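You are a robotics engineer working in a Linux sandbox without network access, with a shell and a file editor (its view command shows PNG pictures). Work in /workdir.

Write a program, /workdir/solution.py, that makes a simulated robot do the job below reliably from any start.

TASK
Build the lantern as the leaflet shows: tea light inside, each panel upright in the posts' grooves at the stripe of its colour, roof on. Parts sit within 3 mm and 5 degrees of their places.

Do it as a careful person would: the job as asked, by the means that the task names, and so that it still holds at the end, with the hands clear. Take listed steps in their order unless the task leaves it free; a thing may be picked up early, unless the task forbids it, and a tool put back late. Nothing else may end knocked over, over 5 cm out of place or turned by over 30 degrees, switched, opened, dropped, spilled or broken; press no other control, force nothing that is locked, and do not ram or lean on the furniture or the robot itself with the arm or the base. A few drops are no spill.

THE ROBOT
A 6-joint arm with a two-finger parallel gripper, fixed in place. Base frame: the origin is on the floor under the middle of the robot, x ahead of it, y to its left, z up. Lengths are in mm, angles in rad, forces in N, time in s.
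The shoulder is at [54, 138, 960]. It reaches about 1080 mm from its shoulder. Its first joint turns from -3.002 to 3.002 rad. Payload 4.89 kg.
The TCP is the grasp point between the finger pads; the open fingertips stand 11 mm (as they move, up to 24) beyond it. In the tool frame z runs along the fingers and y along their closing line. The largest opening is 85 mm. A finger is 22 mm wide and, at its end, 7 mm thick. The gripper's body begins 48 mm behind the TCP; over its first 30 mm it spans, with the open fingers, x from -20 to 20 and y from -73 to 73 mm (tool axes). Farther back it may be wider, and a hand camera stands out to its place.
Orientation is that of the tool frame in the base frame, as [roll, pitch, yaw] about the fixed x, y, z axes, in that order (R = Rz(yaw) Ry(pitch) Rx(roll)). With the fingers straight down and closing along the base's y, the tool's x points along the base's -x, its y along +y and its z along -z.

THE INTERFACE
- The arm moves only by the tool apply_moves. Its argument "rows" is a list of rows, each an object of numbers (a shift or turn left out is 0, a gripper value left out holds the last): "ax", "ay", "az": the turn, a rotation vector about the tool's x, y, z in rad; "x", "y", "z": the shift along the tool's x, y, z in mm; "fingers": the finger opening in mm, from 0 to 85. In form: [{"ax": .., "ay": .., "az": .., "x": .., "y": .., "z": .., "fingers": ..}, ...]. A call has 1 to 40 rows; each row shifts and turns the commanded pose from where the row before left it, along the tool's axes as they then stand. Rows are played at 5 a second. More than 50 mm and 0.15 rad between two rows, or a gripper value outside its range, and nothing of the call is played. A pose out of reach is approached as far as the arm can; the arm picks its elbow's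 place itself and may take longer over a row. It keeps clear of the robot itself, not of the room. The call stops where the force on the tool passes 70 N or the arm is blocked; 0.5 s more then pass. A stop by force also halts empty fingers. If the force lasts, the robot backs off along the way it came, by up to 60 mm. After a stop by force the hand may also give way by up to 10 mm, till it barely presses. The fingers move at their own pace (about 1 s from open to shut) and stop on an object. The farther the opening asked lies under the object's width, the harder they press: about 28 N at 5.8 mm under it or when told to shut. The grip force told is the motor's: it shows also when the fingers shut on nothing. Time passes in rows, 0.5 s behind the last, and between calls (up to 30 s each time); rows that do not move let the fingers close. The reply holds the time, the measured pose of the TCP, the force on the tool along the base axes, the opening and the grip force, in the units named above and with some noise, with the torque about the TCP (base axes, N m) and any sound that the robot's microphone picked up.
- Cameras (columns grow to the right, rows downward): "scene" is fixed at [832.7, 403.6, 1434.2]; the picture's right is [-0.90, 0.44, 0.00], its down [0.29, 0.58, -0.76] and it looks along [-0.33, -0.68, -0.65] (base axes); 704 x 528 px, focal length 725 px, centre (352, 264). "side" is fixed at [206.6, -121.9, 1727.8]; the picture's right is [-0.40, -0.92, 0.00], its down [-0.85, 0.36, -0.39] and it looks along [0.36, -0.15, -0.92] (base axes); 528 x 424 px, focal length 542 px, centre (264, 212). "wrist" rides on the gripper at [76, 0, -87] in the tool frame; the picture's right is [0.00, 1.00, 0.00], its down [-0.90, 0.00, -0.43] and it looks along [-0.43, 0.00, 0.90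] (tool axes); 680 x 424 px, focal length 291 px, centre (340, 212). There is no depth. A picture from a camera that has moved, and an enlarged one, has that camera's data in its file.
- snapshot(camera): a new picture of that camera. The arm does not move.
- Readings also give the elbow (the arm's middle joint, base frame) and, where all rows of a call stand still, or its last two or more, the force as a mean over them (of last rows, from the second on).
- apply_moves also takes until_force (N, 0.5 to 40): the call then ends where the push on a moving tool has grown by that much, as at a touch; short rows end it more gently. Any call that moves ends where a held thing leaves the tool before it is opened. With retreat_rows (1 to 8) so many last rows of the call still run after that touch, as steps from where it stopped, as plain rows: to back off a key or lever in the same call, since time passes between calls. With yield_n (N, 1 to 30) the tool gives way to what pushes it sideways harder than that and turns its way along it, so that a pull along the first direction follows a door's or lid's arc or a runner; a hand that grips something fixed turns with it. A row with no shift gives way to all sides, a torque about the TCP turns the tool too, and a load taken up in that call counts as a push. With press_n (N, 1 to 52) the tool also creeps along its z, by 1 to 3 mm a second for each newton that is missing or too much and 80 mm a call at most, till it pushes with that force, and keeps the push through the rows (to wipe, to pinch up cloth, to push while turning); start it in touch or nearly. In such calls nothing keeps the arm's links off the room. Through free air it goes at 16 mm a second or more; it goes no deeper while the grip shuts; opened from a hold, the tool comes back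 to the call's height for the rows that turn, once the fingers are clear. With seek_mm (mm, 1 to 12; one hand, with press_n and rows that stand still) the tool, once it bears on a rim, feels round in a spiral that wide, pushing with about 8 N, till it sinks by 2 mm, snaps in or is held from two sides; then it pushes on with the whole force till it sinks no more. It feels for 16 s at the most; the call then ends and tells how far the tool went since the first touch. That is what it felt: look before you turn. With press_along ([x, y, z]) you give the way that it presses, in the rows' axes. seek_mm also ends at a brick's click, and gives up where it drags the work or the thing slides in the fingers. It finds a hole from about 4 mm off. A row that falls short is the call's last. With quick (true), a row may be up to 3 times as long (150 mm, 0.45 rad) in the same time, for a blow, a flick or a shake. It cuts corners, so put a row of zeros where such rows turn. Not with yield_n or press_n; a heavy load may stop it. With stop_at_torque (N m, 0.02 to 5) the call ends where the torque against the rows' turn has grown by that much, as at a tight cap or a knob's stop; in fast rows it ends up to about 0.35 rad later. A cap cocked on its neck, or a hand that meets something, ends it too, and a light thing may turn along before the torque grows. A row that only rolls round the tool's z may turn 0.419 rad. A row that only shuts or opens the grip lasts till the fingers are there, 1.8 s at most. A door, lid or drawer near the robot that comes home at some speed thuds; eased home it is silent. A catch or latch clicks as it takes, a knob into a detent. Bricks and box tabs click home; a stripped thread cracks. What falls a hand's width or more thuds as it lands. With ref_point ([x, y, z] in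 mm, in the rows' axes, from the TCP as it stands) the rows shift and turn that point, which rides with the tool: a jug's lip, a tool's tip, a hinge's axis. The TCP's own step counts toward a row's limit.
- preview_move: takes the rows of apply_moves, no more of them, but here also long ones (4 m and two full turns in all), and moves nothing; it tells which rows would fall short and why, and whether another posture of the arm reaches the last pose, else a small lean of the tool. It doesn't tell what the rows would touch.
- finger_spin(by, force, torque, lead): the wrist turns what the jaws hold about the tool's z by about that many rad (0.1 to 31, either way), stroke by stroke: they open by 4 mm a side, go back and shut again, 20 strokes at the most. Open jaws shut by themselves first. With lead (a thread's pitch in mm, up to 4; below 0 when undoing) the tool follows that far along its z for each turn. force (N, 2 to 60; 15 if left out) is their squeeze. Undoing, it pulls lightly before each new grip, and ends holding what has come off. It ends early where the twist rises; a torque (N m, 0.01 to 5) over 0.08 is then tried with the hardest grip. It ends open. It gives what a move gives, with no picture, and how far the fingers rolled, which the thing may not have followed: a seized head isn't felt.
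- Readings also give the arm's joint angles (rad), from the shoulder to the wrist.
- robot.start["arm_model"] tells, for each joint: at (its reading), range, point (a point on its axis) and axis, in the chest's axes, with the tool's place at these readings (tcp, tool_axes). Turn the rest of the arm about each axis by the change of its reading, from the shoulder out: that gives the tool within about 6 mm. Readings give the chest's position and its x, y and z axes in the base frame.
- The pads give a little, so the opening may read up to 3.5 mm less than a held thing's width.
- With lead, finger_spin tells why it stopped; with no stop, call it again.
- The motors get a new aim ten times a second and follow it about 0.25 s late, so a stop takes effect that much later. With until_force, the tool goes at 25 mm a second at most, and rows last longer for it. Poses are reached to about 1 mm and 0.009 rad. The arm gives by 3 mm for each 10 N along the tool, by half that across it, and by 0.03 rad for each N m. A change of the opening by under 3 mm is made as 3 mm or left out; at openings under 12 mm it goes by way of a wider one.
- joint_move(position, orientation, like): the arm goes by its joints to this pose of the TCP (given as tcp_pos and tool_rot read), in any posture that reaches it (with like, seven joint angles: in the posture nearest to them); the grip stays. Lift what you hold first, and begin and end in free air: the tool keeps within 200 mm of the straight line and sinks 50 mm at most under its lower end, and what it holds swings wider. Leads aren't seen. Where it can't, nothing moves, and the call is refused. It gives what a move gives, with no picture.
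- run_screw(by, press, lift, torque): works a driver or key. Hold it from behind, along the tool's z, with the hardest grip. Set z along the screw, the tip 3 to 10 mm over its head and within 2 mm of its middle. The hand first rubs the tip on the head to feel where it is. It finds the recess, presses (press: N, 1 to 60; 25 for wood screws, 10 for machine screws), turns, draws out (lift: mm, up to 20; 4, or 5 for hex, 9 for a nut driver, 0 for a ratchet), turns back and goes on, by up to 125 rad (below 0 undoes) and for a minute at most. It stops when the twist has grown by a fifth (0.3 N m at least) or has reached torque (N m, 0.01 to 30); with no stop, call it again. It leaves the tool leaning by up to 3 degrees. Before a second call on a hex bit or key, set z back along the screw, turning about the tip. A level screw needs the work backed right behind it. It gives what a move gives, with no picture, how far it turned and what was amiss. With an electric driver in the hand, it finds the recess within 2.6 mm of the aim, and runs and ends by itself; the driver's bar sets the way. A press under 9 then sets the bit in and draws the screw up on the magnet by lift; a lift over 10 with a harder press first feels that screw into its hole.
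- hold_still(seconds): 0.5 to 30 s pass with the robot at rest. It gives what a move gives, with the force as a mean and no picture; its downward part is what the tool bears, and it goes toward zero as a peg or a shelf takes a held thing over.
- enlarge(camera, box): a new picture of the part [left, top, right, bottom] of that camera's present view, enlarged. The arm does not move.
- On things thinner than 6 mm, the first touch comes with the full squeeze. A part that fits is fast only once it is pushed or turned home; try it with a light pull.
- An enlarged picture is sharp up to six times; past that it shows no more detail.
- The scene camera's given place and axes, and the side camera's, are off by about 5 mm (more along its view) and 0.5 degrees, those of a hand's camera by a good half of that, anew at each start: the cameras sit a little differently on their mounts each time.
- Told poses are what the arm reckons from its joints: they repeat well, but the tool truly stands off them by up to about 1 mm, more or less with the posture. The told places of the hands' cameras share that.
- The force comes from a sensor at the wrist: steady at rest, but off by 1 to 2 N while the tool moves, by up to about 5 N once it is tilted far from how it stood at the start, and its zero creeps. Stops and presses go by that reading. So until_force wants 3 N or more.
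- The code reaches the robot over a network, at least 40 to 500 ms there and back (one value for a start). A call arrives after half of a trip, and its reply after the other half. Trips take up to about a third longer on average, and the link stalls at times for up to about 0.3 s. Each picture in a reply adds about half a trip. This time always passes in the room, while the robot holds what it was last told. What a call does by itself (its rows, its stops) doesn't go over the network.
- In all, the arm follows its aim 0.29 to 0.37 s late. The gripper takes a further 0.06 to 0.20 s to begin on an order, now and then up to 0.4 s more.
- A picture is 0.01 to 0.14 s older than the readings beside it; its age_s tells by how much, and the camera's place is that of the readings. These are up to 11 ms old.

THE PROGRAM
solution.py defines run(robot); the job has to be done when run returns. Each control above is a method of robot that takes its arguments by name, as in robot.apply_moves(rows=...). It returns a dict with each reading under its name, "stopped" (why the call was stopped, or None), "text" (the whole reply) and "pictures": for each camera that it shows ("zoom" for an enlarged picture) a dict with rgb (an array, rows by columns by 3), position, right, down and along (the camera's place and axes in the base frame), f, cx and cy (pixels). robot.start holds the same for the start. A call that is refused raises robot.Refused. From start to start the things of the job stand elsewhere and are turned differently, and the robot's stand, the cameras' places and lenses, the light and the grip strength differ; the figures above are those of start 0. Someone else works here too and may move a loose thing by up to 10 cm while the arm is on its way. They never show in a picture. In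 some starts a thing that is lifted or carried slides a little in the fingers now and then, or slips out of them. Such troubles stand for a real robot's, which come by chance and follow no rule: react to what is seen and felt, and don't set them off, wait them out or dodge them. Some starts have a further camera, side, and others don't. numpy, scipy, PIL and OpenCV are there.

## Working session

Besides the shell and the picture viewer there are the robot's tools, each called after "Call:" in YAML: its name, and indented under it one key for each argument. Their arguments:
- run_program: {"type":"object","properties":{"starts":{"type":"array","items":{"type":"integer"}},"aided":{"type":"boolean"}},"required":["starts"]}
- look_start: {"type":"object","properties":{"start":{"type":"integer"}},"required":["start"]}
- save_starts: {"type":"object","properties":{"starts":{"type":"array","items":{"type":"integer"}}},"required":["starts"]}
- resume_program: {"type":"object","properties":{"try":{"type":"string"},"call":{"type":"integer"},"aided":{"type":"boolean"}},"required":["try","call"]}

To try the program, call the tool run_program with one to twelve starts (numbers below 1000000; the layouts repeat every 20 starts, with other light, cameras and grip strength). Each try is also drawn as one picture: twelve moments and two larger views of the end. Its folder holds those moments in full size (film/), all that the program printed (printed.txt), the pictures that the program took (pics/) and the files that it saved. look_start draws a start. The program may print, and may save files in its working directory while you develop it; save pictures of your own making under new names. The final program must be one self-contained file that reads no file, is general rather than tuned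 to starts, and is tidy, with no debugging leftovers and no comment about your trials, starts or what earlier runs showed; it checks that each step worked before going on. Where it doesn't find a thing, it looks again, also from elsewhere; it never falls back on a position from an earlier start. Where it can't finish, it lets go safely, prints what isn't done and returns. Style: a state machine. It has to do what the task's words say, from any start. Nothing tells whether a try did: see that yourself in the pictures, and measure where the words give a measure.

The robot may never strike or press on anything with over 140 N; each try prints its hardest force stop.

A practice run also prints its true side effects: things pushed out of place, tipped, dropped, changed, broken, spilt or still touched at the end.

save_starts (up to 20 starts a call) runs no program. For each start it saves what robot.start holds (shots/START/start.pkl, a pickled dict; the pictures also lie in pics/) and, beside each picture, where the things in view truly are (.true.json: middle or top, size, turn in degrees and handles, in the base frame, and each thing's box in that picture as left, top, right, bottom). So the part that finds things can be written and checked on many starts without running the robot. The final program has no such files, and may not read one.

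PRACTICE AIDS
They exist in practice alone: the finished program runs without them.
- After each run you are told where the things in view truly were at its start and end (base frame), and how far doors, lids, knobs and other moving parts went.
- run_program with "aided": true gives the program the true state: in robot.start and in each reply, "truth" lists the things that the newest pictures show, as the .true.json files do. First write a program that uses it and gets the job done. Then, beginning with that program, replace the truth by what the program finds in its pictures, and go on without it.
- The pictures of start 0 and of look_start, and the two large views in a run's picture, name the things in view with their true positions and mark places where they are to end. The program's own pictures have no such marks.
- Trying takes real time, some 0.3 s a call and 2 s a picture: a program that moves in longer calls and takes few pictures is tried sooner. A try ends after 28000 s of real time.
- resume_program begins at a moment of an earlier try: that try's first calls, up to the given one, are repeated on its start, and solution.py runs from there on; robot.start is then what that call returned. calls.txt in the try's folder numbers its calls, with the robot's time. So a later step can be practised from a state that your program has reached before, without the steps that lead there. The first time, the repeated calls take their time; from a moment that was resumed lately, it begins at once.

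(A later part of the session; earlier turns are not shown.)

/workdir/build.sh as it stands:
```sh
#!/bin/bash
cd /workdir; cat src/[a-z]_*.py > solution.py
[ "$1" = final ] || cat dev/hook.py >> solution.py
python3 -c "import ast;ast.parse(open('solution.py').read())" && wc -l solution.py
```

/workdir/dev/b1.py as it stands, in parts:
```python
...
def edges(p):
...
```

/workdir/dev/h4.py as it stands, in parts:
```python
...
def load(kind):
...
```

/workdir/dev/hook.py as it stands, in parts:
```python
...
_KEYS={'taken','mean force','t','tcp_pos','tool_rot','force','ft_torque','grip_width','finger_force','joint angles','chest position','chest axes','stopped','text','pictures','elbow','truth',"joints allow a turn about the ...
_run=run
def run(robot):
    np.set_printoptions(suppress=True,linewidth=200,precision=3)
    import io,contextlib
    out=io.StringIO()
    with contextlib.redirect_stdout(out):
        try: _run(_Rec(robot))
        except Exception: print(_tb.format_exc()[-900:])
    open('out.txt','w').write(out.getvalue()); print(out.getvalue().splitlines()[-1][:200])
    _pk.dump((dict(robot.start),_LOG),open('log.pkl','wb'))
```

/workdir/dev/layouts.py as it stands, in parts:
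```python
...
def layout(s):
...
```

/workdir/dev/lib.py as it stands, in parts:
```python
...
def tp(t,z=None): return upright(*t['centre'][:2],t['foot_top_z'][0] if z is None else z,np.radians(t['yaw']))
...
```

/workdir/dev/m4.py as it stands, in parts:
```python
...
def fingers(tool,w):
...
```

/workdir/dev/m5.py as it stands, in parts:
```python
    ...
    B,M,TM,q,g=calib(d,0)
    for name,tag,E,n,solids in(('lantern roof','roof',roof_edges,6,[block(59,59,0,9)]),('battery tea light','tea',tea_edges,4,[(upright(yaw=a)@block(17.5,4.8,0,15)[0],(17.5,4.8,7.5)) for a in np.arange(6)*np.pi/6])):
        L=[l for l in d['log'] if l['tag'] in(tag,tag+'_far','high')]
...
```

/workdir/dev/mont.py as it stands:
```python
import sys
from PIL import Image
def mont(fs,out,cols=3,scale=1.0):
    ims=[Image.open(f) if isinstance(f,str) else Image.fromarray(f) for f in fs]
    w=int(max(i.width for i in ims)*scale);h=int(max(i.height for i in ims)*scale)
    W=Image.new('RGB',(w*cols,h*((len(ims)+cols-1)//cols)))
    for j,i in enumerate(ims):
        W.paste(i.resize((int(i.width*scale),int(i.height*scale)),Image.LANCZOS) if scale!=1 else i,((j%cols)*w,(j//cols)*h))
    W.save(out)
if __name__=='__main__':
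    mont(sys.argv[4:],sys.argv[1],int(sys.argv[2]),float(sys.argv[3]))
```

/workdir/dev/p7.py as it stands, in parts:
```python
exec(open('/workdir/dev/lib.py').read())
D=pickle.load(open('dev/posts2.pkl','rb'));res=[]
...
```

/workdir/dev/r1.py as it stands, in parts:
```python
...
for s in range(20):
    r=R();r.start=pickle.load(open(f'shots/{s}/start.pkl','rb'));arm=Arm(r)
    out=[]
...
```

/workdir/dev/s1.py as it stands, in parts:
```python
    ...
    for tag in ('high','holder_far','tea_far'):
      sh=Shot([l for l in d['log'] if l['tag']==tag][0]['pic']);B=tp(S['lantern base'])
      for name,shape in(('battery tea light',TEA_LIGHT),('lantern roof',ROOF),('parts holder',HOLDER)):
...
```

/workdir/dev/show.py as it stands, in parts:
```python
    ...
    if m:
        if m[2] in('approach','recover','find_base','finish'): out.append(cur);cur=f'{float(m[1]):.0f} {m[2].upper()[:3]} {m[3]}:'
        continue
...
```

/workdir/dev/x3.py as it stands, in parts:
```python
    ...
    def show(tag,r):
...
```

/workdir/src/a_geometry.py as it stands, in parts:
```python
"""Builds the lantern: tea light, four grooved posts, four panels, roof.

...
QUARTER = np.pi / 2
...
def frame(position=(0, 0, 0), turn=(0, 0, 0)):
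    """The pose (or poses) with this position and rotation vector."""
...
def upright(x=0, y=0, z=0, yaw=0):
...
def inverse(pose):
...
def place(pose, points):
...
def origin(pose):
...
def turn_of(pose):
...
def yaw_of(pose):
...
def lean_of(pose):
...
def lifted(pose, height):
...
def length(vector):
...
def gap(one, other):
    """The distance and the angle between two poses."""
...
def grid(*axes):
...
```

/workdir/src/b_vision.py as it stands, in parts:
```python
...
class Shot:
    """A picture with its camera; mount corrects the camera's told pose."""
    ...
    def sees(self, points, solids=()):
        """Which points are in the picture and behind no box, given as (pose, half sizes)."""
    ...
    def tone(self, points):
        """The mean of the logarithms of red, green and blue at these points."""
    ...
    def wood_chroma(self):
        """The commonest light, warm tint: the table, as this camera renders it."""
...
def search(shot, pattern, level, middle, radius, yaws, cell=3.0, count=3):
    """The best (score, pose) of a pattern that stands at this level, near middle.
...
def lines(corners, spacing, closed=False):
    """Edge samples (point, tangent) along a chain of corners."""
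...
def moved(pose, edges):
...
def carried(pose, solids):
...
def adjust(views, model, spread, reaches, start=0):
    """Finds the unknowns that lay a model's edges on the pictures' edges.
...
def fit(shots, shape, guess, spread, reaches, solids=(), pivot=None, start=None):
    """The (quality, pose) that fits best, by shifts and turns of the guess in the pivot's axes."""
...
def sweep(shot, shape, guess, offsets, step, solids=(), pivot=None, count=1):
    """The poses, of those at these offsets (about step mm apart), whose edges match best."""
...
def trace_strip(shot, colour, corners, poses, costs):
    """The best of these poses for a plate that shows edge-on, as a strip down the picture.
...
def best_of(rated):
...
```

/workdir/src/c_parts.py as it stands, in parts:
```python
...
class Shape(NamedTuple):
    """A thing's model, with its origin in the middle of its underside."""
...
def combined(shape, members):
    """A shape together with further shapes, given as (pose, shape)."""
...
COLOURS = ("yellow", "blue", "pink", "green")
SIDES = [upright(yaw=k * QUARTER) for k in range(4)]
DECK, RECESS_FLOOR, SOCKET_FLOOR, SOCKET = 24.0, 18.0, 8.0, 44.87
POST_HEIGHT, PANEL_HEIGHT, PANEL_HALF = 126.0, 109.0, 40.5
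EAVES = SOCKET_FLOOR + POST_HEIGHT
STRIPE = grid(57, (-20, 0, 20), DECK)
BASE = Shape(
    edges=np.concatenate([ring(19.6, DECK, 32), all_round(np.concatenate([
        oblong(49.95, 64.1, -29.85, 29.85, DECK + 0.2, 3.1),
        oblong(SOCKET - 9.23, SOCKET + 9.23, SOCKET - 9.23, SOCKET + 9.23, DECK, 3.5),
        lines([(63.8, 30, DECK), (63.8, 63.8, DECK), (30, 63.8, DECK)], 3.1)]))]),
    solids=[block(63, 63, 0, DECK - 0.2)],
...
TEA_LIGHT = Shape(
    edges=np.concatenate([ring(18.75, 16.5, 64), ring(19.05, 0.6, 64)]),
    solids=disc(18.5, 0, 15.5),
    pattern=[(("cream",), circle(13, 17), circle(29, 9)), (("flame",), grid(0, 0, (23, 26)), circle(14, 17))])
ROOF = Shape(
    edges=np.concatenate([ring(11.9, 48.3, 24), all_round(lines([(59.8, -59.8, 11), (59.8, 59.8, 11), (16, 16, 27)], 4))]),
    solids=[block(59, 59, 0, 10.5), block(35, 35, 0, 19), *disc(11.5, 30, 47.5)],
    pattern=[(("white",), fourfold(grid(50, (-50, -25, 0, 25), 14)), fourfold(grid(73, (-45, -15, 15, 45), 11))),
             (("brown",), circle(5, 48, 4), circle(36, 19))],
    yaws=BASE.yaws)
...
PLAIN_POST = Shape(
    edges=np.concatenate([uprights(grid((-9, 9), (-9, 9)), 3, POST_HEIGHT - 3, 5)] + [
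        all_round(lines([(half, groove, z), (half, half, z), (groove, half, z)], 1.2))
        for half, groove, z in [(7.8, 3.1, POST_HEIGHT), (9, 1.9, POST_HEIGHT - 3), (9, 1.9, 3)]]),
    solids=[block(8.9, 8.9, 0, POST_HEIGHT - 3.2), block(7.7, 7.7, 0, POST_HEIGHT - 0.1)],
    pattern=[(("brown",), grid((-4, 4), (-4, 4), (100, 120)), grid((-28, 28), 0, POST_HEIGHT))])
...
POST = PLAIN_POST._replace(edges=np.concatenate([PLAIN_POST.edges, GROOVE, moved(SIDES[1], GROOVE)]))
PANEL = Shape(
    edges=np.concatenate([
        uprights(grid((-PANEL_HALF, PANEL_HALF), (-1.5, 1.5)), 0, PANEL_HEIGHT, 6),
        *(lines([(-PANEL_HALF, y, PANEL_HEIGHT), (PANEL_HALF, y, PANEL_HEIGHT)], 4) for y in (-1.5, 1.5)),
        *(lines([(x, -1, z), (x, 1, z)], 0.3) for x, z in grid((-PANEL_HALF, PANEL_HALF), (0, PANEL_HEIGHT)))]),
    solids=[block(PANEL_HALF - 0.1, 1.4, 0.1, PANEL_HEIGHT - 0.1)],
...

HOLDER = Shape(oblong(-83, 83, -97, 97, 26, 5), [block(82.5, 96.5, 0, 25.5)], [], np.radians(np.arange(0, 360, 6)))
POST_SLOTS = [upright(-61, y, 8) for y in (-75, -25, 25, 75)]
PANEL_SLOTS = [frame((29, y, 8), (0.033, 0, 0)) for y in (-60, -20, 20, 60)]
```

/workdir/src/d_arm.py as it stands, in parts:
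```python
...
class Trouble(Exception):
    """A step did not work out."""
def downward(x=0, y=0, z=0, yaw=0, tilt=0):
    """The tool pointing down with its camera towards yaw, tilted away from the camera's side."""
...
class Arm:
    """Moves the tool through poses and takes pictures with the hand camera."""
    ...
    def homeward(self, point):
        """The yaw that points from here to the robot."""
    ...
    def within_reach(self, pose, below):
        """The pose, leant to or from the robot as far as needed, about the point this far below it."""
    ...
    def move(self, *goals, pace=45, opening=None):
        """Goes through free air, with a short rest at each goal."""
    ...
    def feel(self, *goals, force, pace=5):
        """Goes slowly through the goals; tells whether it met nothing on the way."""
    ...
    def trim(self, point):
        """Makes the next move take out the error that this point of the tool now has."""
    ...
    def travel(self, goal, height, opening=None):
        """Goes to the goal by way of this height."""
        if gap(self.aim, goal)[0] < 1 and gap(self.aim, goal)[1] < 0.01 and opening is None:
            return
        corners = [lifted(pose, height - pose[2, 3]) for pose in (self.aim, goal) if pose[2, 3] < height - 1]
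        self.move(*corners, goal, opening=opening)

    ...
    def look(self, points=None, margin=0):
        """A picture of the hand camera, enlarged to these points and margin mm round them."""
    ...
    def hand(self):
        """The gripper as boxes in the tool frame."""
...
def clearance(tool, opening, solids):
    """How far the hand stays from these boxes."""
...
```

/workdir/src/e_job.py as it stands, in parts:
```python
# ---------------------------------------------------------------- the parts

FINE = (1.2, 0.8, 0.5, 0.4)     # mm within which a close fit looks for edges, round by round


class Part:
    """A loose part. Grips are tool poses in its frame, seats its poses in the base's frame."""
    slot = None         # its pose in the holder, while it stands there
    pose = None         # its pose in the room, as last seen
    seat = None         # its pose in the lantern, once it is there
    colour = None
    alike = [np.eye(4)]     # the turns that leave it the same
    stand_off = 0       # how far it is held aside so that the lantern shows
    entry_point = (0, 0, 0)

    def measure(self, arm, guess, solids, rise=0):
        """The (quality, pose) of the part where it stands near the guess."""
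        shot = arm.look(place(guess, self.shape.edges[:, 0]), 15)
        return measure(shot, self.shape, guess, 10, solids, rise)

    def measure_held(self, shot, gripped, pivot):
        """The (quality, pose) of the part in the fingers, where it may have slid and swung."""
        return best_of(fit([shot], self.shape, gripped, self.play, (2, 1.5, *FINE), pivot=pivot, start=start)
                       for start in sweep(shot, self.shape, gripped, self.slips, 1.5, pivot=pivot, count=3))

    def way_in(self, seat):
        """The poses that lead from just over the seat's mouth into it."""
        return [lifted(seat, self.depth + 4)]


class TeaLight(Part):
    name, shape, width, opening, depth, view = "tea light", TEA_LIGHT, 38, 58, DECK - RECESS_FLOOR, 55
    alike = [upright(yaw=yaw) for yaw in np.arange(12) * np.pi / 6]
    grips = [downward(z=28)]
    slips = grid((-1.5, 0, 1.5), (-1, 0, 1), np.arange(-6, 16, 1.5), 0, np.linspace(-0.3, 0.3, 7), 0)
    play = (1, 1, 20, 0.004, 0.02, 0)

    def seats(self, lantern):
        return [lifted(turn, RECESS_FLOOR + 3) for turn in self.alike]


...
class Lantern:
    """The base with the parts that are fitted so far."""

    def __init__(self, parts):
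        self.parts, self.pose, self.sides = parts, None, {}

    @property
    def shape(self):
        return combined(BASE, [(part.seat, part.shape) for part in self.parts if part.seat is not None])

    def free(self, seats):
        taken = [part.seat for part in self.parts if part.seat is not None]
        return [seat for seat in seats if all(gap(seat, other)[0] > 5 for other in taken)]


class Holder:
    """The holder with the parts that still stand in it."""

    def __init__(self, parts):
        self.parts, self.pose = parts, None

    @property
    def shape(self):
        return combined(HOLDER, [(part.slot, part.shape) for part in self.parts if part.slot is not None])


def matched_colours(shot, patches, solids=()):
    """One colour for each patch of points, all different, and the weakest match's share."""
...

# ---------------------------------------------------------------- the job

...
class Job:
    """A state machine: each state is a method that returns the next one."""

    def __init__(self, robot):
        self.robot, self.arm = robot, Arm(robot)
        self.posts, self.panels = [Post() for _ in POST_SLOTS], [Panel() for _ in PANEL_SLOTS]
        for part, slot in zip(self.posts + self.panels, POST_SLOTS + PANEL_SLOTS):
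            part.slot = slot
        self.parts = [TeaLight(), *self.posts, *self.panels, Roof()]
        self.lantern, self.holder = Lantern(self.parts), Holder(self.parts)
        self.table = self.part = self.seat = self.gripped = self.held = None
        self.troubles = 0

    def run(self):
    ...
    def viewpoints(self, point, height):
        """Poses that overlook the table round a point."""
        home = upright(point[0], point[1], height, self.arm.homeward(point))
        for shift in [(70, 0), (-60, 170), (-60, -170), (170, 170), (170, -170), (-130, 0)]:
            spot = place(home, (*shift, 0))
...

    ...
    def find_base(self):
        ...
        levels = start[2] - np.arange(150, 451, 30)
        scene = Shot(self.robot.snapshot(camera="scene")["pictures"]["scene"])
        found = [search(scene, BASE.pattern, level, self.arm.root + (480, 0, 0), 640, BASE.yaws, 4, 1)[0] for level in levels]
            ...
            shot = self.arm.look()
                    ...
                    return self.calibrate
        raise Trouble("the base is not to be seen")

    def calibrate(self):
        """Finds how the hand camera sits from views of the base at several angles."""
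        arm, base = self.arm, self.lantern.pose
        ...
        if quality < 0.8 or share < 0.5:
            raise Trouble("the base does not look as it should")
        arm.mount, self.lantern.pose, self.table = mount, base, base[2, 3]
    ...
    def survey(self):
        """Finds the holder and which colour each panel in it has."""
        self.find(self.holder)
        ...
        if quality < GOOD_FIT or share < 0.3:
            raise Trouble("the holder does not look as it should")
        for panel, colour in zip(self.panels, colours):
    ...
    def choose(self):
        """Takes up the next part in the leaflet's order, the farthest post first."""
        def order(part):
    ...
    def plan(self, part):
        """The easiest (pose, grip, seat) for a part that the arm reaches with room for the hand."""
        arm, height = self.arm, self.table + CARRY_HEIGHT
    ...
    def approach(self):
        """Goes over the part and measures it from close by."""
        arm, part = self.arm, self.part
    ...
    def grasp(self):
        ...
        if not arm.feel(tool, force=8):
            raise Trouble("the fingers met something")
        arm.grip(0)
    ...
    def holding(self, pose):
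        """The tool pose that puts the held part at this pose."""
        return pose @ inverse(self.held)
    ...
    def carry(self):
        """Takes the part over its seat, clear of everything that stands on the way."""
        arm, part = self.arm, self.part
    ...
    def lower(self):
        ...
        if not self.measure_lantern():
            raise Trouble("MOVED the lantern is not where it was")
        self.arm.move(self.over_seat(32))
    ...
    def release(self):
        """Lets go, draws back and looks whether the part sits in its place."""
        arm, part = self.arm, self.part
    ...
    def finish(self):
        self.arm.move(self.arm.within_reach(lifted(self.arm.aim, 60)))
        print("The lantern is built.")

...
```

```bash
cd /workdir; mkdir -p bak; cp -r src bak/src016; python3 - <<'E'
s=open('src/e_job.py').read()
parts='''# ---------------------------------------------------------------- the parts

FINE = (1.2, 0.8, 0.5, 0.4)     # mm within which a close fit looks for edges, round by round


class Part:
    """A loose part. Grips are tool poses in its frame, seats its poses in the base's frame."""
    slot = None                 # its pose in the holder, while it stands there
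    pose = None                 # its pose in the room, as last seen
    seat = None                 # its pose in the lantern, once it is there
    colour = None
    troubles = 0
    alike = [np.eye(4)]         # the turns that leave it the same
    stand_off = 0               # how far it is held aside so that the lantern shows
    let_go = 0                  # how far over its seat the fingers open
    entry_point = (0, 0, 0)     # the point that enters its seat first

    def measure(self, arm, guess, solids, rise=0):
        """The (quality, pose) of the part where it stands near the guess."""
        shot = arm.look(place(guess, self.shape.edges[:, 0]), 15)
        return measure(shot, self.shape, guess, 10, solids, rise)

    def measure_held(self, shot, guess, pivot, slips, play):
        """The (quality, pose) of the part in the fingers, after one of these slips about the pivot."""
        return best_of(fit([shot], self.shape, guess, play, (2, 1.5, *FINE), pivot=pivot, start=start)
                       for start in sweep(shot, self.shape, guess, slips, 1.5, pivot=pivot, count=3))

    def way_in(self, seat):
        """The poses that lead from just over the seat's mouth into it."""
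        return [lifted(seat, self.depth + 4)]


class TeaLight(Part):
    name, shape, width, opening, depth, view = "tea light", TEA_LIGHT, 38, 58, DECK - RECESS_FLOOR, 55
    alike = [upright(yaw=yaw) for yaw in np.arange(12) * np.pi / 6]
    grips = [downward(z=28, tilt=tilt) for tilt in (0, -0.25)]
    slips = grid((-1.5, 0, 1.5), (-1, 0, 1), np.arange(-6, 16, 1.5), 0, np.linspace(-0.3, 0.3, 7), 0)
    play = (1, 1, 20, 0.004, 0.02, 0)
    let_go = 3

    def seats(self, lantern):
        return [lifted(turn, RECESS_FLOOR) for turn in self.alike]


class Post(Part):
    name, shape, width, opening, depth, view = "post", POST, 18, 32, DECK - SOCKET_FLOOR, 58
    grips = [downward(z=POST_HEIGHT - 15, yaw=k * QUARTER, tilt=tilt) for k in range(4) for tilt in (0, 0.15, 0.3)]
    slips = grid((-1.5, 0, 1.5), (-0.8, 0, 0.8), np.arange(-12, 37, 1.5), 0, np.linspace(-0.24, 0.24, 41), 0)
    play = (1, 1, 20, 0.004, 0.1, 0.01)

    def seats(self, lantern):
        return lantern.free([side @ upright(-SOCKET, -SOCKET, SOCKET_FLOOR) for side in SIDES])

    def measure(self, arm, guess, solids, rise=0):
        """Measures the post's head and which way its grooves face."""
        shot = arm.look(place(guess, grid((-9, 9), (-9, 9), (100, POST_HEIGHT))), 8)
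        leans = np.linspace(-0.03, 0.03, 9)
        spread = (0.3, 0.3, rise, 0.01, 0.01, 0.02)
        start = sweep(shot, PLAIN_POST, guess, grid(0, 0, np.arange(-1, 4 * rise + 0.1) if rise else 0, leans, leans, 0), 1)[0]
        pose = fit([shot], PLAIN_POST, guess, spread, (1.5, *FINE), start=start)[1]
        grooves = [self.groove_contrast(shot, pose @ side) for side in SIDES]
        side = SIDES[np.argmax(np.add(grooves, np.roll(grooves, -1)))]
        return fit([shot], POST, guess @ side, spread, FINE, start=pose @ side)

    @staticmethod
    def groove_contrast(shot, pose):
        """How much the middle of the +x face, or else of its top edge, differs from both flanks."""
        if place(inverse(pose), origin(shot.eye))[0] > 30:
            xs, zs, flank = 9, np.arange(104, 122, 2), 3.8
        else:
            xs, zs, flank = (5, 5.7, 6.4, 7), POST_HEIGHT, 4.8
        left, middle, right = (shot.tone(place(pose, grid(xs, (y - 0.6, y, y + 0.6), zs))) for y in (-flank, 0, flank))
        return min(length(middle - other) for other in (left, right, (left + right) / 2))


class Panel(Part):
    shape, width, opening, depth, view = PANEL, 3, 20, EAVES - DECK, 70
    alike = SIDES[::2]
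    grips = [downward(z=PANEL_HEIGHT - 13)]
    slips = grid(np.arange(-4, 4.1, 0.5), 0, np.arange(-12, 36, 0.5), 0, np.linspace(-0.3, 0.3, 121), 0)
    play = (3, 1, 20, 0.004, 0.1, 0.01)
    entry_point = (PANEL_HALF, 0, 0)

    @property
    def name(self):
        return f"{self.colour} panel"

    def seats(self, lantern):
        return [lantern.sides[self.colour] @ upright(SOCKET, 0, DECK, yaw) for yaw in (QUARTER, -QUARTER)]

    def measure(self, arm, guess, solids, rise=0):
        shot = arm.look(place(guess, grid((-PANEL_HALF, PANEL_HALF), 0, (100, PANEL_HEIGHT))), 8)
        if rise:
            offsets, spread = grid(0, 0, np.arange(-2, 12), 0, 0, 0), (0.3, 0.3, rise, 0.002, 0.003, 0.003)
        else:
            offsets = grid(np.arange(-3, 3.1), 0, 0, np.linspace(-0.08, 0.08, 25), 0, (-0.015, 0, 0.015))
            spread = (1.5, 0.5, 0, 0.04, 0.003, 0.02)
        return fit([shot], PANEL, guess, spread, FINE, solids, start=sweep(shot, PANEL, guess, offsets, 1, solids)[0])

    def measure_held(self, shot, guess, pivot, slips, play):
        guess = fit([shot], PANEL, guess, np.multiply(play, (0, 1, 0, 1, 0, 0.5)), (1.5, 1, 0.7), pivot=pivot)[1]
        shifts, turns = slips[:, :3], slips[:, 3:]
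        corners = np.array([(PANEL_HALF, 0, 0), (PANEL_HALF, 0, PANEL_HEIGHT), (-PANEL_HALF, 0, PANEL_HEIGHT)])
        costs = (shifts[:, 0] / 2.5) ** 2 + 0.01 * abs(shifts[:, 2]) + np.minimum(40 * abs(turns[:, 1]), 2)
        start = trace_strip(shot, self.colour, corners, pivot @ frame(shifts, turns) @ inverse(pivot) @ guess, costs)
        return fit([shot], PANEL, guess, play, FINE, pivot=pivot, start=start)

    def way_in(self, seat):
        """One corner goes first and leans its post aside, which makes room for the other."""
        steps = [(-2, 4, 0.1), (-2, -4, 0.1), (1.7, -4, 0.1), (1.7, -7, 0), (0, -12, 0)]
        return [seat @ frame((PANEL_HALF + shift, 0, self.depth + height), (0, tilt, 0)) @ frame((-PANEL_HALF, 0, 0))
                for shift, height, tilt in steps]


class Roof(Part):
    name, shape, width, opening, depth, view = "roof", ROOF, 24, 46, 6, 85
    alike, stand_off = SIDES, 70
    grips = [downward(z=55, yaw=yaw, tilt=tilt) for yaw in (0, QUARTER / 2) for tilt in (0, 0.2, 0.4)]
    slips = grid(0, 0, np.arange(-4, 23, 2), 0, np.linspace(-0.2, 0.2, 11), np.linspace(-0.3, 0.3, 31))
    play = (2, 1, 20, 0.01, 0.1, 0.2)

    def seats(self, lantern):
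        return [side @ upright(z=EAVES - self.depth) for side in SIDES]


class Lantern:
    """The base with the parts that are fitted so far."""

    def __init__(self, parts):
        self.parts, self.pose, self.sides = parts, None, {}

    @property
    def shape(self):
        white, *stripes = BASE.pattern
        stripes = [((colour,), *stripe[1:]) for colour, stripe in zip(self.sides, stripes)]
        base = BASE._replace(pattern=[white, *stripes], yaws=HOLDER.yaws)
        return combined(base, [(part.seat, part.shape) for part in self.parts if part.seat is not None])

    def free(self, seats):
        taken = [part.seat for part in self.parts if part.seat is not None]
        return [seat for seat in seats if all(gap(seat, other)[0] > 5 for other in taken)]


'''+s[s.index('class Holder:'):s.index('# ---------------------------------------------------------------- the job')]
open('src/e_parts.py','w').write(parts)
E
rm src/e_job.py; cat > src/f_job.py <<'E'
# ---------------------------------------------------------------- the job

GOOD_FIT, FAIR_FIT = 0.55, 0.42
SURVEY_HEIGHT, CARRY_HEIGHT, EMPTY_HEIGHT = 365, 280, 215       # of the tool, over the table
TRIES = 6                                                       # for each part
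SLIDES = grid(0, 0, np.arange(-3, 30, 0.5), 0, 0, 0)


class Job:
    """A state machine: each state is a method that returns the next one."""

    def __init__(self, robot):
        self.robot, self.arm = robot, Arm(robot)
        self.posts, self.panels = [Post() for _ in POST_SLOTS], [Panel() for _ in PANEL_SLOTS]
        for part, slot in zip(self.posts + self.panels, POST_SLOTS + PANEL_SLOTS):
            part.slot = slot
        self.parts = [TeaLight(), *self.posts, *self.panels, Roof()]
        self.lantern, self.holder = Lantern(self.parts), Holder(self.parts)
        self.table = self.part = self.seat = None
        self.gripped = self.held = None     # the part's pose in the tool frame: as taken, and as last seen
        self.troubles = 0

    def run(self):
        state = self.find_base
        while state:
            try:
                state = state()
            except (Trouble, self.robot.Refused) as trouble:
                print(f"{state.__name__}: {trouble}")
                self.troubles += 1
                state = self.recover if self.troubles <= TRIES else self.give_up if state != self.give_up else None

    # -- finding things

    def solids(self, *without):
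        things = [thing for thing in (self.lantern, self.holder) if thing.pose is not None and thing not in without]
        return [solid for thing in things for solid in carried(thing.pose, thing.shape.solids)]

    def viewpoints(self, point, height):
        """Poses that overlook the table round a point."""
        home = upright(point[0], point[1], height, self.arm.homeward(point))
        for shift in [(70, 0), (-60, 170), (-60, -170), (170, 170), (170, -170), (-130, 0)]:
            spot = place(home, (*shift, 0))
            yield self.arm.within_reach(downward(*spot, self.arm.homeward(spot)), height - point[2])

    def spot(self, shot, shape, near):
        """The pose of a thing on the table that shows in this picture, checked in an enlarged one, or None."""
        for score, guess in search(shot, shape.pattern, self.table, near, 480, shape.yaws, 3 if shape is TEA_LIGHT else 4):
            if score > 0.45:
                close = self.arm.look(place(guess, shape.edges[:, 0]), 30)
                quality, pose = measure(close, shape, guess, 24 if len(shape.yaws) > 10 else 12)
                if quality > GOOD_FIT:
                    return pose
        return None

    def find(self, thing):
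        """Looks for a thing from one viewpoint after the other, beginning where it was."""
        near = origin(self.lantern.pose if thing.pose is None else thing.pose)
        height = self.table + SURVEY_HEIGHT + 50 * (self.held is not None)
        for viewpoint in self.viewpoints((*near[:2], self.table), height):
            self.arm.travel(viewpoint, self.table + CARRY_HEIGHT)
            pose = self.spot(self.arm.look(), thing.shape, near)
            if pose is not None:
                thing.pose = pose
                return
        raise Trouble(f"the {thing.name} is not to be seen")

    def follow(self, thing, shot, slack, covers=()):
        """Measures the lantern or the holder anew; tells whether it still stands about where it did."""
        quality, pose = measure(shot, thing.shape, thing.pose, slack, covers)
        if quality > FAIR_FIT:
            thing.pose = pose
        return quality > FAIR_FIT

    # -- planning

    def plan(self, part):
        """The easiest (pose, grip, seat) for a part that the arm reaches with room for the hand."""
        arm = self.arm
        others = [other for other in self.parts if other.slot is not None and other is not part]
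        solids = self.solids(self.holder) + [solid for other in others
                                             for solid in carried(self.holder.pose @ other.slot, other.shape.solids)]
        takes = [(part.pose @ turn, grip) for turn in part.alike for grip in part.grips]
        takes = [(pose, grip, min(clearance(pose @ grip, part.opening, solids), 20)) for pose, grip in takes]

        def effort(option):
            (pose, grip, room), seat = option
            taking, giving = pose @ grip, self.lantern.pose @ seat @ grip
            return abs(arm.roll(taking)) + 0.4 * abs(arm.roll(giving)) + 12 * (np.pi - lean_of(grip)) - 0.3 * room

        for (pose, grip, _), seat in sorted(product(takes, part.seats(self.lantern)), key=effort):
            taking, giving = pose @ grip, self.lantern.pose @ seat @ grip
            if arm.reaches(taking, lifted(taking, 45), giving, lifted(giving, part.depth + 40)):
                return pose, grip, seat
        raise Trouble(f"the {part.name} is out of reach")

    def holding(self, pose):
        """The tool pose that puts the held part at this pose."""
        return pose @ inverse(self.held)

    def over_seat(self, height):
        return self.holding(lifted(self.lantern.pose @ self.seat, self.part.depth + height))

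    def raised(self, tool, level):
        """The tool pose lifted till the held part's foot is at this level over the table."""
        foot = (tool @ self.held)[2, 3]
        return self.arm.within_reach(lifted(tool, self.table + level - foot), tool[2, 3] - foot)

    def crosses_holder(self, goal):
        way = np.linspace(origin(self.arm.aim), origin(goal), 20)
        return np.linalg.norm((way - origin(self.holder.pose))[:, :2], axis=1).min() < 230

    # -- watching the held part

    def grips_part(self):
        return max(self.part.width - 3.5, 1) < self.arm.width < self.part.width + 1.5

    def look_at_held(self):
        """A picture of the held part, and the pose between the pads about which it can swing."""
        points, pose = self.part.shape.edges[:, 0], self.arm.pose @ self.held
        shot = self.arm.look(np.vstack([place(pose, points), place(lifted(pose, -20), points)]), 10)
        return shot, downward(*place(shot.tool, (0, 0, 8)), yaw_of(shot.tool))

    def measure_held(self, guess, slips, play):
        shot, pivot = self.look_at_held()
        quality, pose = self.part.measure_held(shot, shot.tool @ guess, pivot, slips, play)
        if quality < 0.4 or not self.grips_part():
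            raise Trouble(f"the {self.part.name} does not sit in the fingers as it did")
        self.held = inverse(shot.tool) @ pose

    def panel_unmoved(self):
        """Tells whether the held panel's top corner is still where it was in the fingers."""
        shot, pivot = self.look_at_held()
        return fit([shot], PANEL_CORNER, shot.tool @ self.held, (0, 0, 1, 0, 0, 0), FINE, pivot=pivot)[0] > GOOD_FIT

    def lantern_below(self):
        shot = self.arm.look(place(self.lantern.pose, self.lantern.shape.edges[:, 0]), 10)
        return self.follow(self.lantern, shot, 6, carried(shot.tool @ self.held, self.part.shape.solids))

    # -- states

    def find_base(self):
        """Finds the base, and with it the table's height, first in the scene camera's picture."""
        start = origin(self.arm.aim)
        levels = self.arm.root[2] - np.arange(80, 381, 30)
        scene = Shot(self.robot.snapshot(camera="scene")["pictures"]["scene"])
        found = [search(scene, BASE.pattern, level, self.arm.root + (480, 0, 0), 640, BASE.yaws, 4, 1)[0] for level in levels]
        top = max(score for score, _ in found)
        near = np.mean([origin(pose) for score, pose in found if score > top - 0.05], axis=0)
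        height = max(start[2], near[2] + SURVEY_HEIGHT)
        for viewpoint in self.viewpoints(near, height):
            self.arm.travel(viewpoint, height)
            shot = self.arm.look()
            self.arm.wood = shot.wood_chroma()
            found = [search(shot, BASE.pattern, level, near, 400, BASE.yaws, 3, 1)[0] for level in levels]
            found = sorted(found, key=lambda item: -item[0])[:3]
            if found[0][0] > 0.6:
                close = self.arm.look(place(found[0][1], BASE.edges[:, 0]), 30)
                quality, pose = best_of(measure(close, BASE, guess, 10, rise=30) for _, guess in found)
                if quality > GOOD_FIT:
                    self.lantern.pose, self.table = pose, pose[2, 3]
                    return self.calibrate
        raise Trouble("the base is not to be seen")

    def calibrate(self):
        """Finds how the hand camera sits from views of the base at several angles."""
        arm, base = self.arm, self.lantern.pose
        deck, shots = place(base, (0, 0, DECK)), []
        for yaw, roll, pitch in [(-1.75, 0, 0), (0, 0.38, 0), (0, 0, -0.42), (0, 0, 0), (0, -0.38, 0), (1.75, 0, 0)]:
            view = downward(*deck, arm.homeward(deck) + yaw) @ frame(turn=(roll, pitch, 0)) @ frame((15, 0, -150))
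            arm.travel(view, self.table)
            shots.append(arm.look(place(base, BASE.edges[:, 0]), 25))
            base = measure(shots[-1], BASE, base, 16, rise=3)[1] if len(shots) == 1 else base
        mount = arm.mount
        for reaches in [(8, 6, 4, 3, 2), (1.5, 1, 0.7, 0.5, 0.5)]:
            for shot in shots:
                shot.eye = shot.told @ mount
            views = [(shot, shot.sees(place(base, BASE.edges[:, 0]))) for shot in shots]

            def model(x):
                return moved(base @ frame(x[:3], x[3:6]), BASE.edges), [s.eye @ frame(x[6:9], x[9:]) for s in shots]

            x, quality = adjust(views, model, [10, 10, 10, 0, 0, 0.03, 3, 3, 3, 0.006, 0.006, 0.006], reaches)
            base, mount = base @ frame(x[:3], x[3:6]), mount @ frame(x[6:9], x[9:])
        colours, share = matched_colours(shots[3], [place(base @ side, STRIPE) for side in SIDES])
        if quality < 0.88 or share < 0.5:
            raise Trouble("the base does not look as it should")
        arm.mount, self.lantern.pose, self.table = mount, base, base[2, 3]
        self.lantern.sides = dict(zip(colours, SIDES))
        return self.survey

    def survey(self):
        """Finds the holder and which colour each panel in it has."""
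        self.find(self.holder)
        middle = origin(self.holder.pose)
        view = downward(*middle[:2], self.table + CARRY_HEIGHT, self.arm.homeward(middle)) @ frame((30, 0, 0))
        self.arm.travel(self.arm.within_reach(view, CARRY_HEIGHT - PANEL_HEIGHT), self.table + CARRY_HEIGHT)
        shot = self.arm.look(place(self.holder.pose, self.holder.shape.edges[:, 0]), 15)
        there = self.follow(self.holder, shot, 12)
        faces = grid(np.arange(-36, 37, 6), (-1.5, 1.5), (103, 107))
        colours, share = matched_colours(shot, [place(self.holder.pose @ panel.slot, faces) for panel in self.panels],
                                         self.solids())
        if not there or share < 0.3:
            raise Trouble("the holder does not look as it should")
        for panel, colour in zip(self.panels, colours):
            panel.colour = colour
        return self.choose

    def choose(self):
        """Takes up the next part in the leaflet's order, the farthest post first."""
        def order(part):
            if isinstance(part, Post):
                return 1, -length(origin(self.holder.pose @ part.slot) - self.arm.root)
            if isinstance(part, Panel):
                return 2, COLOURS.index(part.colour)
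            return 0 if isinstance(part, TeaLight) else 3, 0

        self.part, self.troubles = min((part for part in self.parts if part.seat is None), key=order, default=None), 0
        return self.approach if self.part else self.finish

    def approach(self):
        """Goes over the part and measures it from close by."""
        arm, part = self.arm, self.part
        if part.slot is not None:
            part.pose = self.holder.pose @ part.slot
        elif part.pose is None:
            self.find(part)
        pose, grip, _ = self.plan(part)
        arm.travel(arm.within_reach(lifted(pose @ grip, part.view), part.view), self.table + EMPTY_HEIGHT, part.opening)
        if part.slot is not None:
            if not self.follow(self.holder, arm.look(), 8):
                self.find(self.holder)
                raise Trouble("the holder is not where it was")
            part.pose = self.holder.pose @ part.slot
        quality, pose = part.measure(arm, part.pose, self.solids(self.holder))
        if quality < GOOD_FIT:
            self.find(part)
            raise Trouble(f"the {part.name} is not where it was")
        part.pose = pose
        return self.grasp

    def grasp(self):
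        """Takes the part and lifts it free."""
        arm, part = self.arm, self.part
        part.pose, grip, self.seat = self.plan(part)
        tool = part.pose @ grip
        if gap(arm.aim, tool)[1] > 0.1:
            arm.travel(arm.within_reach(lifted(tool, part.view), part.view), self.table + EMPTY_HEIGHT)
        arm.move(part.pose @ frame((0, 0, 43)) @ grip)
        if not arm.feel(tool, force=8):
            raise Trouble("the fingers met something")
        arm.grip(0)
        if not self.grips_part():
            raise Trouble(f"the fingers missed the {part.name}")
        miss = inverse(arm.pose) @ tool
        self.gripped = self.held = frame(origin(miss) * (1, 0, 1), turn_of(miss) * (0, 1, 0)) @ inverse(grip)
        if not arm.feel(part.pose @ frame((0, 0, 24)) @ grip, force=15):
            raise Trouble(f"the {part.name} does not come free")
        return self.carry

    def carry(self):
        """Takes the part over its seat, clear of everything that stands on the way."""
        arm, part = self.arm, self.part
        over = self.over_seat(0) @ frame((-part.stand_off, 0, 0))
        level = 110 if isinstance(part, TeaLight) and not self.crosses_holder(over) else EAVES + 35
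        arm.move(self.raised(arm.aim, level), self.raised(over, level))
        part.slot = None
        return self.lower

    def lower(self):
        """Measures the part in the fingers and brings it down to a little over its seat."""
        self.measure_held(self.gripped, self.part.slips, self.part.play)
        if not self.lantern_below():
            self.find(self.lantern)
            raise Trouble("the lantern is not where it was")
        self.arm.move(self.over_seat(32))
        if not self.arm.feel(self.over_seat(14), force=6):
            raise Trouble(f"the {self.part.name} met something")
        return self.insert

    def insert(self):
        """Measures once more from close by and feels the part into its seat."""
        arm, part = self.arm, self.part
        self.measure_held(self.held, SLIDES, (0, 0, 20, 0, 0, 0))
        if not self.lantern_below():
            raise Trouble("the lantern does not show as it should")
        seat = self.lantern.pose @ self.seat
        first, *further = map(self.holding, part.way_in(seat))
        if not arm.feel(first, force=6):
            raise Trouble(f"the {part.name} met something")
        arm.trim(place(self.held, part.entry_point))
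        if further and not (arm.feel(*further, force=6, pace=3) and self.panel_unmoved()):
            raise Trouble(f"the {part.name} does not enter")
        arm.feel(self.holding(lifted(seat, part.let_go - 0.5)), force=6, pace=4)
        if (arm.pose @ self.held)[2, 3] > seat[2, 3] + part.let_go + 2.5:
            raise Trouble(f"the {part.name} does not go in")
        return self.release

    def release(self):
        """Lets go, draws back and looks whether the part sits in its place."""
        arm, part = self.arm, self.part
        arm.grip(part.opening)
        self.held = None
        above = arm.within_reach(lifted(arm.aim, part.view), part.view)
        arm.move(above, *[above @ frame((0, 45, 0))] * isinstance(part, Panel))
        seat = self.lantern.pose @ self.seat
        quality, part.pose = part.measure(arm, seat, self.solids(), rise=3)
        x, y, z = origin(inverse(seat) @ part.pose)
        if quality < FAIR_FIT or np.hypot(x, y) > 3 or z > 2.5:
            raise Trouble(f"the {part.name} does not sit in its place")
        part.seat = self.seat
        return self.choose

    def recover(self):
        """Draws back after a trouble and takes the step up again."""
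        arm, part = self.arm, self.part
        arm.aim = arm.pose
        if part is None:
            return self.survey if self.lantern.sides else self.find_base
        if self.held is not None and self.grips_part():
            return self.carry
        if self.held is not None:
            arm.look()
            self.robot.snapshot(camera="scene")
            return self.give_up
        arm.grip(max(part.opening, arm.width))
        return self.approach

    def give_up(self):
        self.arm.move(self.arm.within_reach(lifted(self.arm.aim, 100), 100))
        self.arm.look()
        print("Not done:", ", ".join(part.name for part in self.parts if part.seat is None))

    def finish(self):
        self.arm.move(self.arm.within_reach(lifted(self.arm.aim, 60), 150))
        print("The lantern is built.")


def run(robot):
    Job(robot).run()
E
python3 - <<'E'
p='src/c_parts.py';s=open(p).read()
s=s.replace('''
HOLDER = Shape(''','''PANEL_CORNER = Shape(lines([(PANEL_HALF, -1.2, PANEL_HEIGHT), (PANEL_HALF, 1.2, PANEL_HEIGHT)], 0.15), [])

HOLDER = Shape(''')
open(p,'w').write(s)
p='src/e_parts.py';s=open(p).read()
s=s.replace('''fitted so far."""
''','''fitted so far."""
    name = "lantern"
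''').replace('''still stand in it."""
''','''still stand in it."""
    name = "holder"
''').replace('    troubles = 0\n','')
open(p,'w').write(s)
p='dev/lib.py';s=open(p).read().replace('[a-e]_*','[a-z]_*');open(p,'w').write(s)
p='dev/hook.py';s=open(p).read()
s=s.replace("_run=run\n",'''_run=run
#<trace
def _wrap(cls,name,after,before=None):
    f=cls.__dict__[name]
    def g(s,*a,**k):
        b=before(s,*a,**k) if before else None
        r=f(s,*a,**k)
        if after: after(s,r,b,*a,**k)
        return r
    g.__name__=name;setattr(cls,name,g)
_JOB=[None]
def _state(n):
    def b(s):
        _JOB[0]=s;print(f"{s.arm.reading['t']:6.1f} {n} {s.part.name if s.part else ''}")
    return b
for _n in 'find_base calibrate survey choose approach grasp carry lower insert release recover give_up finish locate inspect'.split():
    if _n in Job.__dict__: _wrap(Job,_n,None,_state(_n))
def _pm(s,r,b,arm,guess,solids,rise=0):
    d=inverse(guess)@r[1];print('   #%d'%getattr(arm.robot,'n',0),'check' if rise else 'part',round(r[0],2),origin(d).round(1),(turn_of(d)*1000).round())
def _ph(s,r,b,shot,guess,pivot,slips,play):
    c=inverse(pivot)@r[1]@inverse(guess)@pivot
    if slips is SLIDES: print('   slide',round(r[0],2),round(c[2,3],1),'SLID'*bool(abs(c[2,3])>2.5))
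    else: print('   #%d held'%getattr(_JOB[0].robot,'n',0),round(r[0],2),origin(c).round(1),(turn_of(c)*1000).round(),'SLID'*bool(abs(c[2,3])>2.5))
for _c in (Part,TeaLight,Post,Panel,Roof):
    if 'measure' in _c.__dict__: _wrap(_c,'measure',_pm)
    if 'measure_held' in _c.__dict__: _wrap(_c,'measure_held',_ph)
_Q=[0];_measure=measure
def measure(*a,**k):
    r=_measure(*a,**k);_Q[0]=r[0];return r
_wrap(Job,'follow',lambda s,r,b,thing,*a:print('  ',thing.name[0].upper(),round(_Q[0],2),(origin(thing.pose)-b)[:2].round(1)),lambda s,thing,*a:origin(thing.pose))
_wrap(Job,'find',lambda s,r,b,thing:print('   FOUND',thing.name,round(_Q[0],2),origin(thing.pose).round(),round(np.degrees(yaw_of(thing.pose)))))
_wrap(Job,'panel_unmoved',lambda s,r,b:r or print('   MOVED-IN-HAND'))
_wrap(Arm,'grip',lambda s,r,b,o:o or print('   w',s.width,s.reading['finger_force']))
def _rel(s):
    d=inverse(s.lantern.pose@s.seat)@s.arm.pose@s.held;print('   in',origin(d).round(1),(turn_of(d)*1000).round(),s.arm.reading['force'])
_wrap(Job,'release',None,_rel)
#trace>
''')
open(p,'w').write(s)
E
cat > dev/r2.py <<'E'
"""plans every layout offline"""
exec(open('/workdir/dev/lib.py').read())
class R: pass
for s in range(20):
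    r=R();r.start=pickle.load(open(f'shots/{s}/start.pkl','rb'));job=Job(r);arm=job.arm;T=layout(s);job.table=735
    g=lambda n:[t for t in T if n in t['name']]
    job.lantern.pose=tp(g('lantern base')[0]);job.lantern.sides=dict(zip(COLOURS,SIDES))
    P=np.array([t['centre'][:2] for t in g('grooved post')]);Q=np.array([t['centre'][:2] for t in g(' panel')])
    d=Q.mean(0)-P.mean(0);job.holder.pose=upright(*(P.mean(0)+d*61/90),735,np.arctan2(d[1],d[0]))
    for p,c in zip(job.panels,COLOURS[::-1]): p.colour=c
    job.parts[0].pose=tp(g('tea light')[0]);job.parts[-1].pose=tp(g('lantern roof')[0]);line=f'{s}:'
    while job.choose()!=job.finish:
        part=job.part
        if part.slot is not None: part.pose=job.holder.pose@part.slot@(SIDES[[0,2,0,1][job.posts.index(part)]] if part in job.posts else np.eye(4))
        try:
            pose,grip,job.seat=job.plan(part);job.held=inverse(grip);lean=lambda p:int(round((np.pi-lean_of(p))*100))
            v=arm.within_reach(lifted(pose@grip,part.view),part.view)
            solids=job.solids(job.holder)+[x for o in job.parts if o.slot is not None and o is not part for x in carried(job.holder.pose@o.slot,o.shape.solids)]
            top=job.raised(pose@grip,EAVES+35);over=job.raised(job.over_seat(0)@frame((-part.stand_off,0,0)),EAVES+35)
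            e=lifted(v,735+EMPTY_HEIGHT-v[2,3]);cl=clearance(pose@grip,part.opening,solids)
            line+=f' {part.name[:2]} {lean(grip)}/{lean(v)}/{lean(top)}/{lean(over)}'.replace(' 0/0/0/0','').replace(' 0/3/3/0','')+(' c%d'%cl)*bool(cl<10)+' EMPTY!'*(not arm.reaches(e))+' r%.1f'%abs(arm.roll(pose@grip))*bool(abs(arm.roll(pose@grip))>2)
        except Trouble as t: line+=f' [{t}]'
        part.slot=None;part.seat=job.seat
    print(line)
E
python3 dev/r2.py
```

```text
0: te po po po po ye c4 bl c4 pi c4 gr ro
1: te po po po po ye c4 bl c4 pi c4 gr ro
2: te po po po po ye c4 bl c4 pi c4 gr ro
3: te po 15/15/22/15 EMPTY! po 0/0/8/0 po po ye c4 bl c4 pi c4 gr ro
4: te po 0/4/12/0 po po po ye c4 bl c4 pi c4 gr ro
5: te po po po po ye c4 bl c4 pi c4 gr ro
6: te po po po po ye c4 bl c4 pi c4 gr ro
7: te po po po po ye c4 bl c4 pi c4 gr ro
8: te po po po po ye c4 bl c4 pi c4 gr ro
9: te po po po po ye c4 bl c4 pi c4 gr ro
10: te po po po po ye c4 bl c4 pi c4 gr ro
11: te po po po po ye c4 bl c4 pi c4 gr ro
12: te po po po po ye c4 bl c4 pi c4 gr ro 0/0/8/0 EMPTY!
13: te po 0/0/4/0 po po po ye c4 bl c4 pi c4 gr ro
14: te po 0/0/4/0 po po po ye c4 bl c4 pi c4 gr ro
15: te po po po po ye c4 bl c4 pi c4 gr ro
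16: te po po po po ye c4 bl c4 pi c4 gr ro
17: te po po po po ye c4 bl c4 pi c4 gr ro
18: te po po po po ye c4 bl c4 pi c4 gr ro
19: te po po po po ye c4 bl c4 pi c4 gr ro
```

```bash
cd /workdir; python3 - <<'E'
p='src/d_arm.py';s=open(p).read()
s=s.replace('''        corners = [lifted(pose, height - pose[2, 3]) for pose in (self.aim, goal) if pose[2, 3] < height - 1]
''','''        corners = [self.within_reach(lifted(pose, height - pose[2, 3]), 0)
                   for pose in (self.aim, goal) if pose[2, 3] < height - 1]
''')
open(p,'w').write(s)
p='dev/show.py';s=open(p).read()
s=s.replace("'find_base','finish')","'find_base','finish','give_up','locate')")
open(p,'w').write(s)
E
./build.sh
```

```text
1244 solution.py
```

Call:
run_program:
  starts: [6,7,12]

```text
start 6: the program ran to its end; ended at 194 s after 148 calls; force stops 0; side effects: luminary star is still touched; picture: runs/017_start6/film.png
truly, at the start (base frame, mm): lantern base middle [508.0, -362.0, 747.0], turned 123.0 degrees; grooved post middle [763.0, -65.0, 806.0], turned -168.0 degrees; grooved post middle [785.0, -163.0, 806.0], turned -168.0 degrees; grooved post middle [774.0, -114.0, 806.0], turned 12.0 degrees; grooved post middle [796.0, -212.0, 806.0], turned -78.0 degrees; heart panel middle [687.0, -137.0, 798.0], turned -168.0 degrees; tree panel middle [704.0, -215.0, 798.0], turned -168.0 degrees; star panel middle [678.0, -98.0, 798.0], turned -168.0 degrees; house panel middle [696.0, -176.0, 798.0], turned -168.0 degrees; battery tea light middle [365.0, -475.0, 753.0], turned -107.0 degrees; lantern roof middle [488.0, -607.0, 761.0], turned -140.0 degrees; parts holder middle [720.0, -152.0, 748.0], turned -168.0 degrees
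truly, at the end (base frame, mm): lantern base middle [507.0, -362.0, 747.0], turned 123.0 degrees; grooved post middle [570.0, -374.0, 806.0], turned 123.0 degrees; grooved post middle [520.0, -299.0, 806.0], turned -147.0 degrees; grooved post middle [495.0, -424.0, 806.0], turned 33.0 degrees; grooved post middle [445.0, -349.0, 806.0], turned -57.0 degrees; heart panel middle [687.0, -135.0, 798.0], turned -168.0 degrees; tree panel middle [704.0, -213.0, 798.0], turned -168.0 degrees; star panel middle [470.0, -387.0, 978.0], turned 123.0 degrees; house panel middle [695.0, -174.0, 798.0], turned -168.0 degrees; battery tea light middle [507.0, -362.0, 771.0], turned -103.0 degrees; lantern roof middle [488.0, -607.0, 761.0], turned -140.0 degrees; teal short strip middle [346.0, -637.0, 744.0], turned -136.0 degrees; pink long strip middle [291.0, -607.0, 744.0], turned -134.0 degrees; blue short strip middle [223.0, -590.0, 744.0], turned -133.0 degrees; orange strip middle [189.0, -539.0, 744.0], turned -134.0 degrees; lantern leaflet middle [835.0, -533.0, 868.0], turned -137.0 degrees

start 7: the program ran to its end; ended at 213 s after 140 calls; force stops 0; side effects: luminary star is still touched; picture: runs/017_start7/film.png
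truly, at the start (base frame, mm): lantern base middle [448.0, -190.0, 747.0], turned -150.0 degrees; grooved post middle [599.0, 14.0, 806.0], turned -108.0 degrees; grooved post middle [694.0, -17.0, 806.0], turned -108.0 degrees; grooved post middle [646.0, -2.0, 806.0], turned 72.0 degrees; grooved post middle [741.0, -33.0, 806.0], turned -18.0 degrees; heart panel middle [622.0, -88.0, 798.0], turned -108.0 degrees; tree panel middle [698.0, -113.0, 798.0], turned -108.0 degrees; star panel middle [584.0, -76.0, 798.0], turned -108.0 degrees; house panel middle [660.0, -101.0, 798.0], turned -108.0 degrees; battery tea light middle [224.0, -317.0, 753.0], turned 1.0 degrees; lantern roof middle [433.0, -442.0, 761.0], turned 20.0 degrees; parts holder middle [651.0, -68.0, 748.0], turned -108.0 degrees; lantern leaflet middle [674.0, -530.0, 868.0], turned -129.0 degrees; brass thumb nut middle [866.0, -53.0, 758.0], turned -135.0 degrees; upper tier middle [817.0, 53.0, 747.0], turned -135.0 degrees; pincushion top middle [707.0, 120.0, 754.0], turned 45.0 degrees
truly, at the end (base frame, mm): lantern base middle [449.0, -190.0, 747.0], turned -151.0 degrees; grooved post middle [510.0, -208.0, 806.0], turned 120.0 degrees; grooved post middle [466.0, -129.0, 806.0], turned -150.0 degrees; grooved post middle [432.0, -252.0, 806.0], turned 29.0 degrees; grooved post middle [388.0, -173.0, 806.0], turned -61.0 degrees; heart panel middle [622.0, -88.0, 798.0], turned -108.0 degrees; tree panel middle [698.0, -113.0, 798.0], turned -108.0 degrees; star panel middle [470.0, -234.0, 950.0], turned 30.0 degrees; house panel middle [660.0, -101.0, 798.0], turned -108.0 degrees; battery tea light middle [449.0, -190.0, 771.0], turned 58.0 degrees; lantern roof middle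 [433.0, -442.0, 761.0], turned 20.0 degrees; parts holder middle [651.0, -68.0, 748.0], turned -108.0 degrees; lantern leaflet middle [674.0, -530.0, 868.0], turned -129.0 degrees

start 12: the program ran to its end; ended at 197 s after 131 calls; force stops 0; side effects: luminary star is still touched; picture: runs/017_start12/film.png
truly, at the start (base frame, mm): lantern base middle [634.0, -380.0, 747.0], turned 168.0 degrees; grooved post middle [776.0, -102.0, 806.0], turned -138.0 degrees; grooved post middle [843.0, -176.0, 806.0], turned -138.0 degrees; grooved post middle [810.0, -139.0, 806.0], turned 42.0 degrees; grooved post middle [876.0, -214.0, 806.0], turned -48.0 degrees; heart panel middle [744.0, -201.0, 798.0], turned -138.0 degrees; tree panel middle [797.0, -261.0, 798.0], turned -138.0 degrees; star panel middle [718.0, -171.0, 798.0], turned -138.0 degrees; house panel middle [771.0, -231.0, 798.0], turned -138.0 degrees; battery tea light middle [445.0, -418.0, 753.0], turned 80.0 degrees; lantern roof middle [665.0, -658.0, 761.0], turned -154.0 degrees; parts holder middle [781.0, -198.0, 748.0], turned -138.0 degrees; pink long strip middle [397.0, -571.0, 744.0], turned -134.0 degrees; teal short strip middle [452.0, -602.0, 744.0], turned -136.0 degrees; orange strip middle [296.0, -503.0, 744.0], turned -134.0 degrees
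truly, at the end (base frame, mm): lantern base middle [634.0, -380.0, 747.0], turned 168.0 degrees; grooved post middle [687.0, -345.0, 806.0], turned 168.0 degrees; grooved post middle [599.0, -327.0, 806.0], turned -102.0 degrees; grooved post middle [669.0, -433.0, 806.0], turned 78.0 degrees; grooved post middle [581.0, -415.0, 806.0], turned -12.0 degrees; heart panel middle [744.0, -201.0, 798.0], turned -138.0 degrees; tree panel middle [797.0, -261.0, 798.0], turned -138.0 degrees; star panel middle [625.0, -424.0, 938.0], turned 168.0 degrees; house panel middle [771.0, -231.0, 798.0], turned -138.0 degrees; battery tea light middle [634.0, -379.0, 771.0], turned 96.0 degrees; lantern roof middle [665.0, -658.0, 761.0], turned -154.0 degrees; teal short strip middle [452.0, -602.0, 744.0], turned -136.0 degrees; parts holder middle [780.0, -198.0, 748.0], turned -138.0 degrees; pink long strip middle [397.0, -571.0, 744.0], turned -134.0 degrees; lantern leaflet middle [982.0, -435.0, 868.0], turned -126.0 degrees; pink short strip middle [457.0, -682.0, 744.0], turned -138.0 degrees
```

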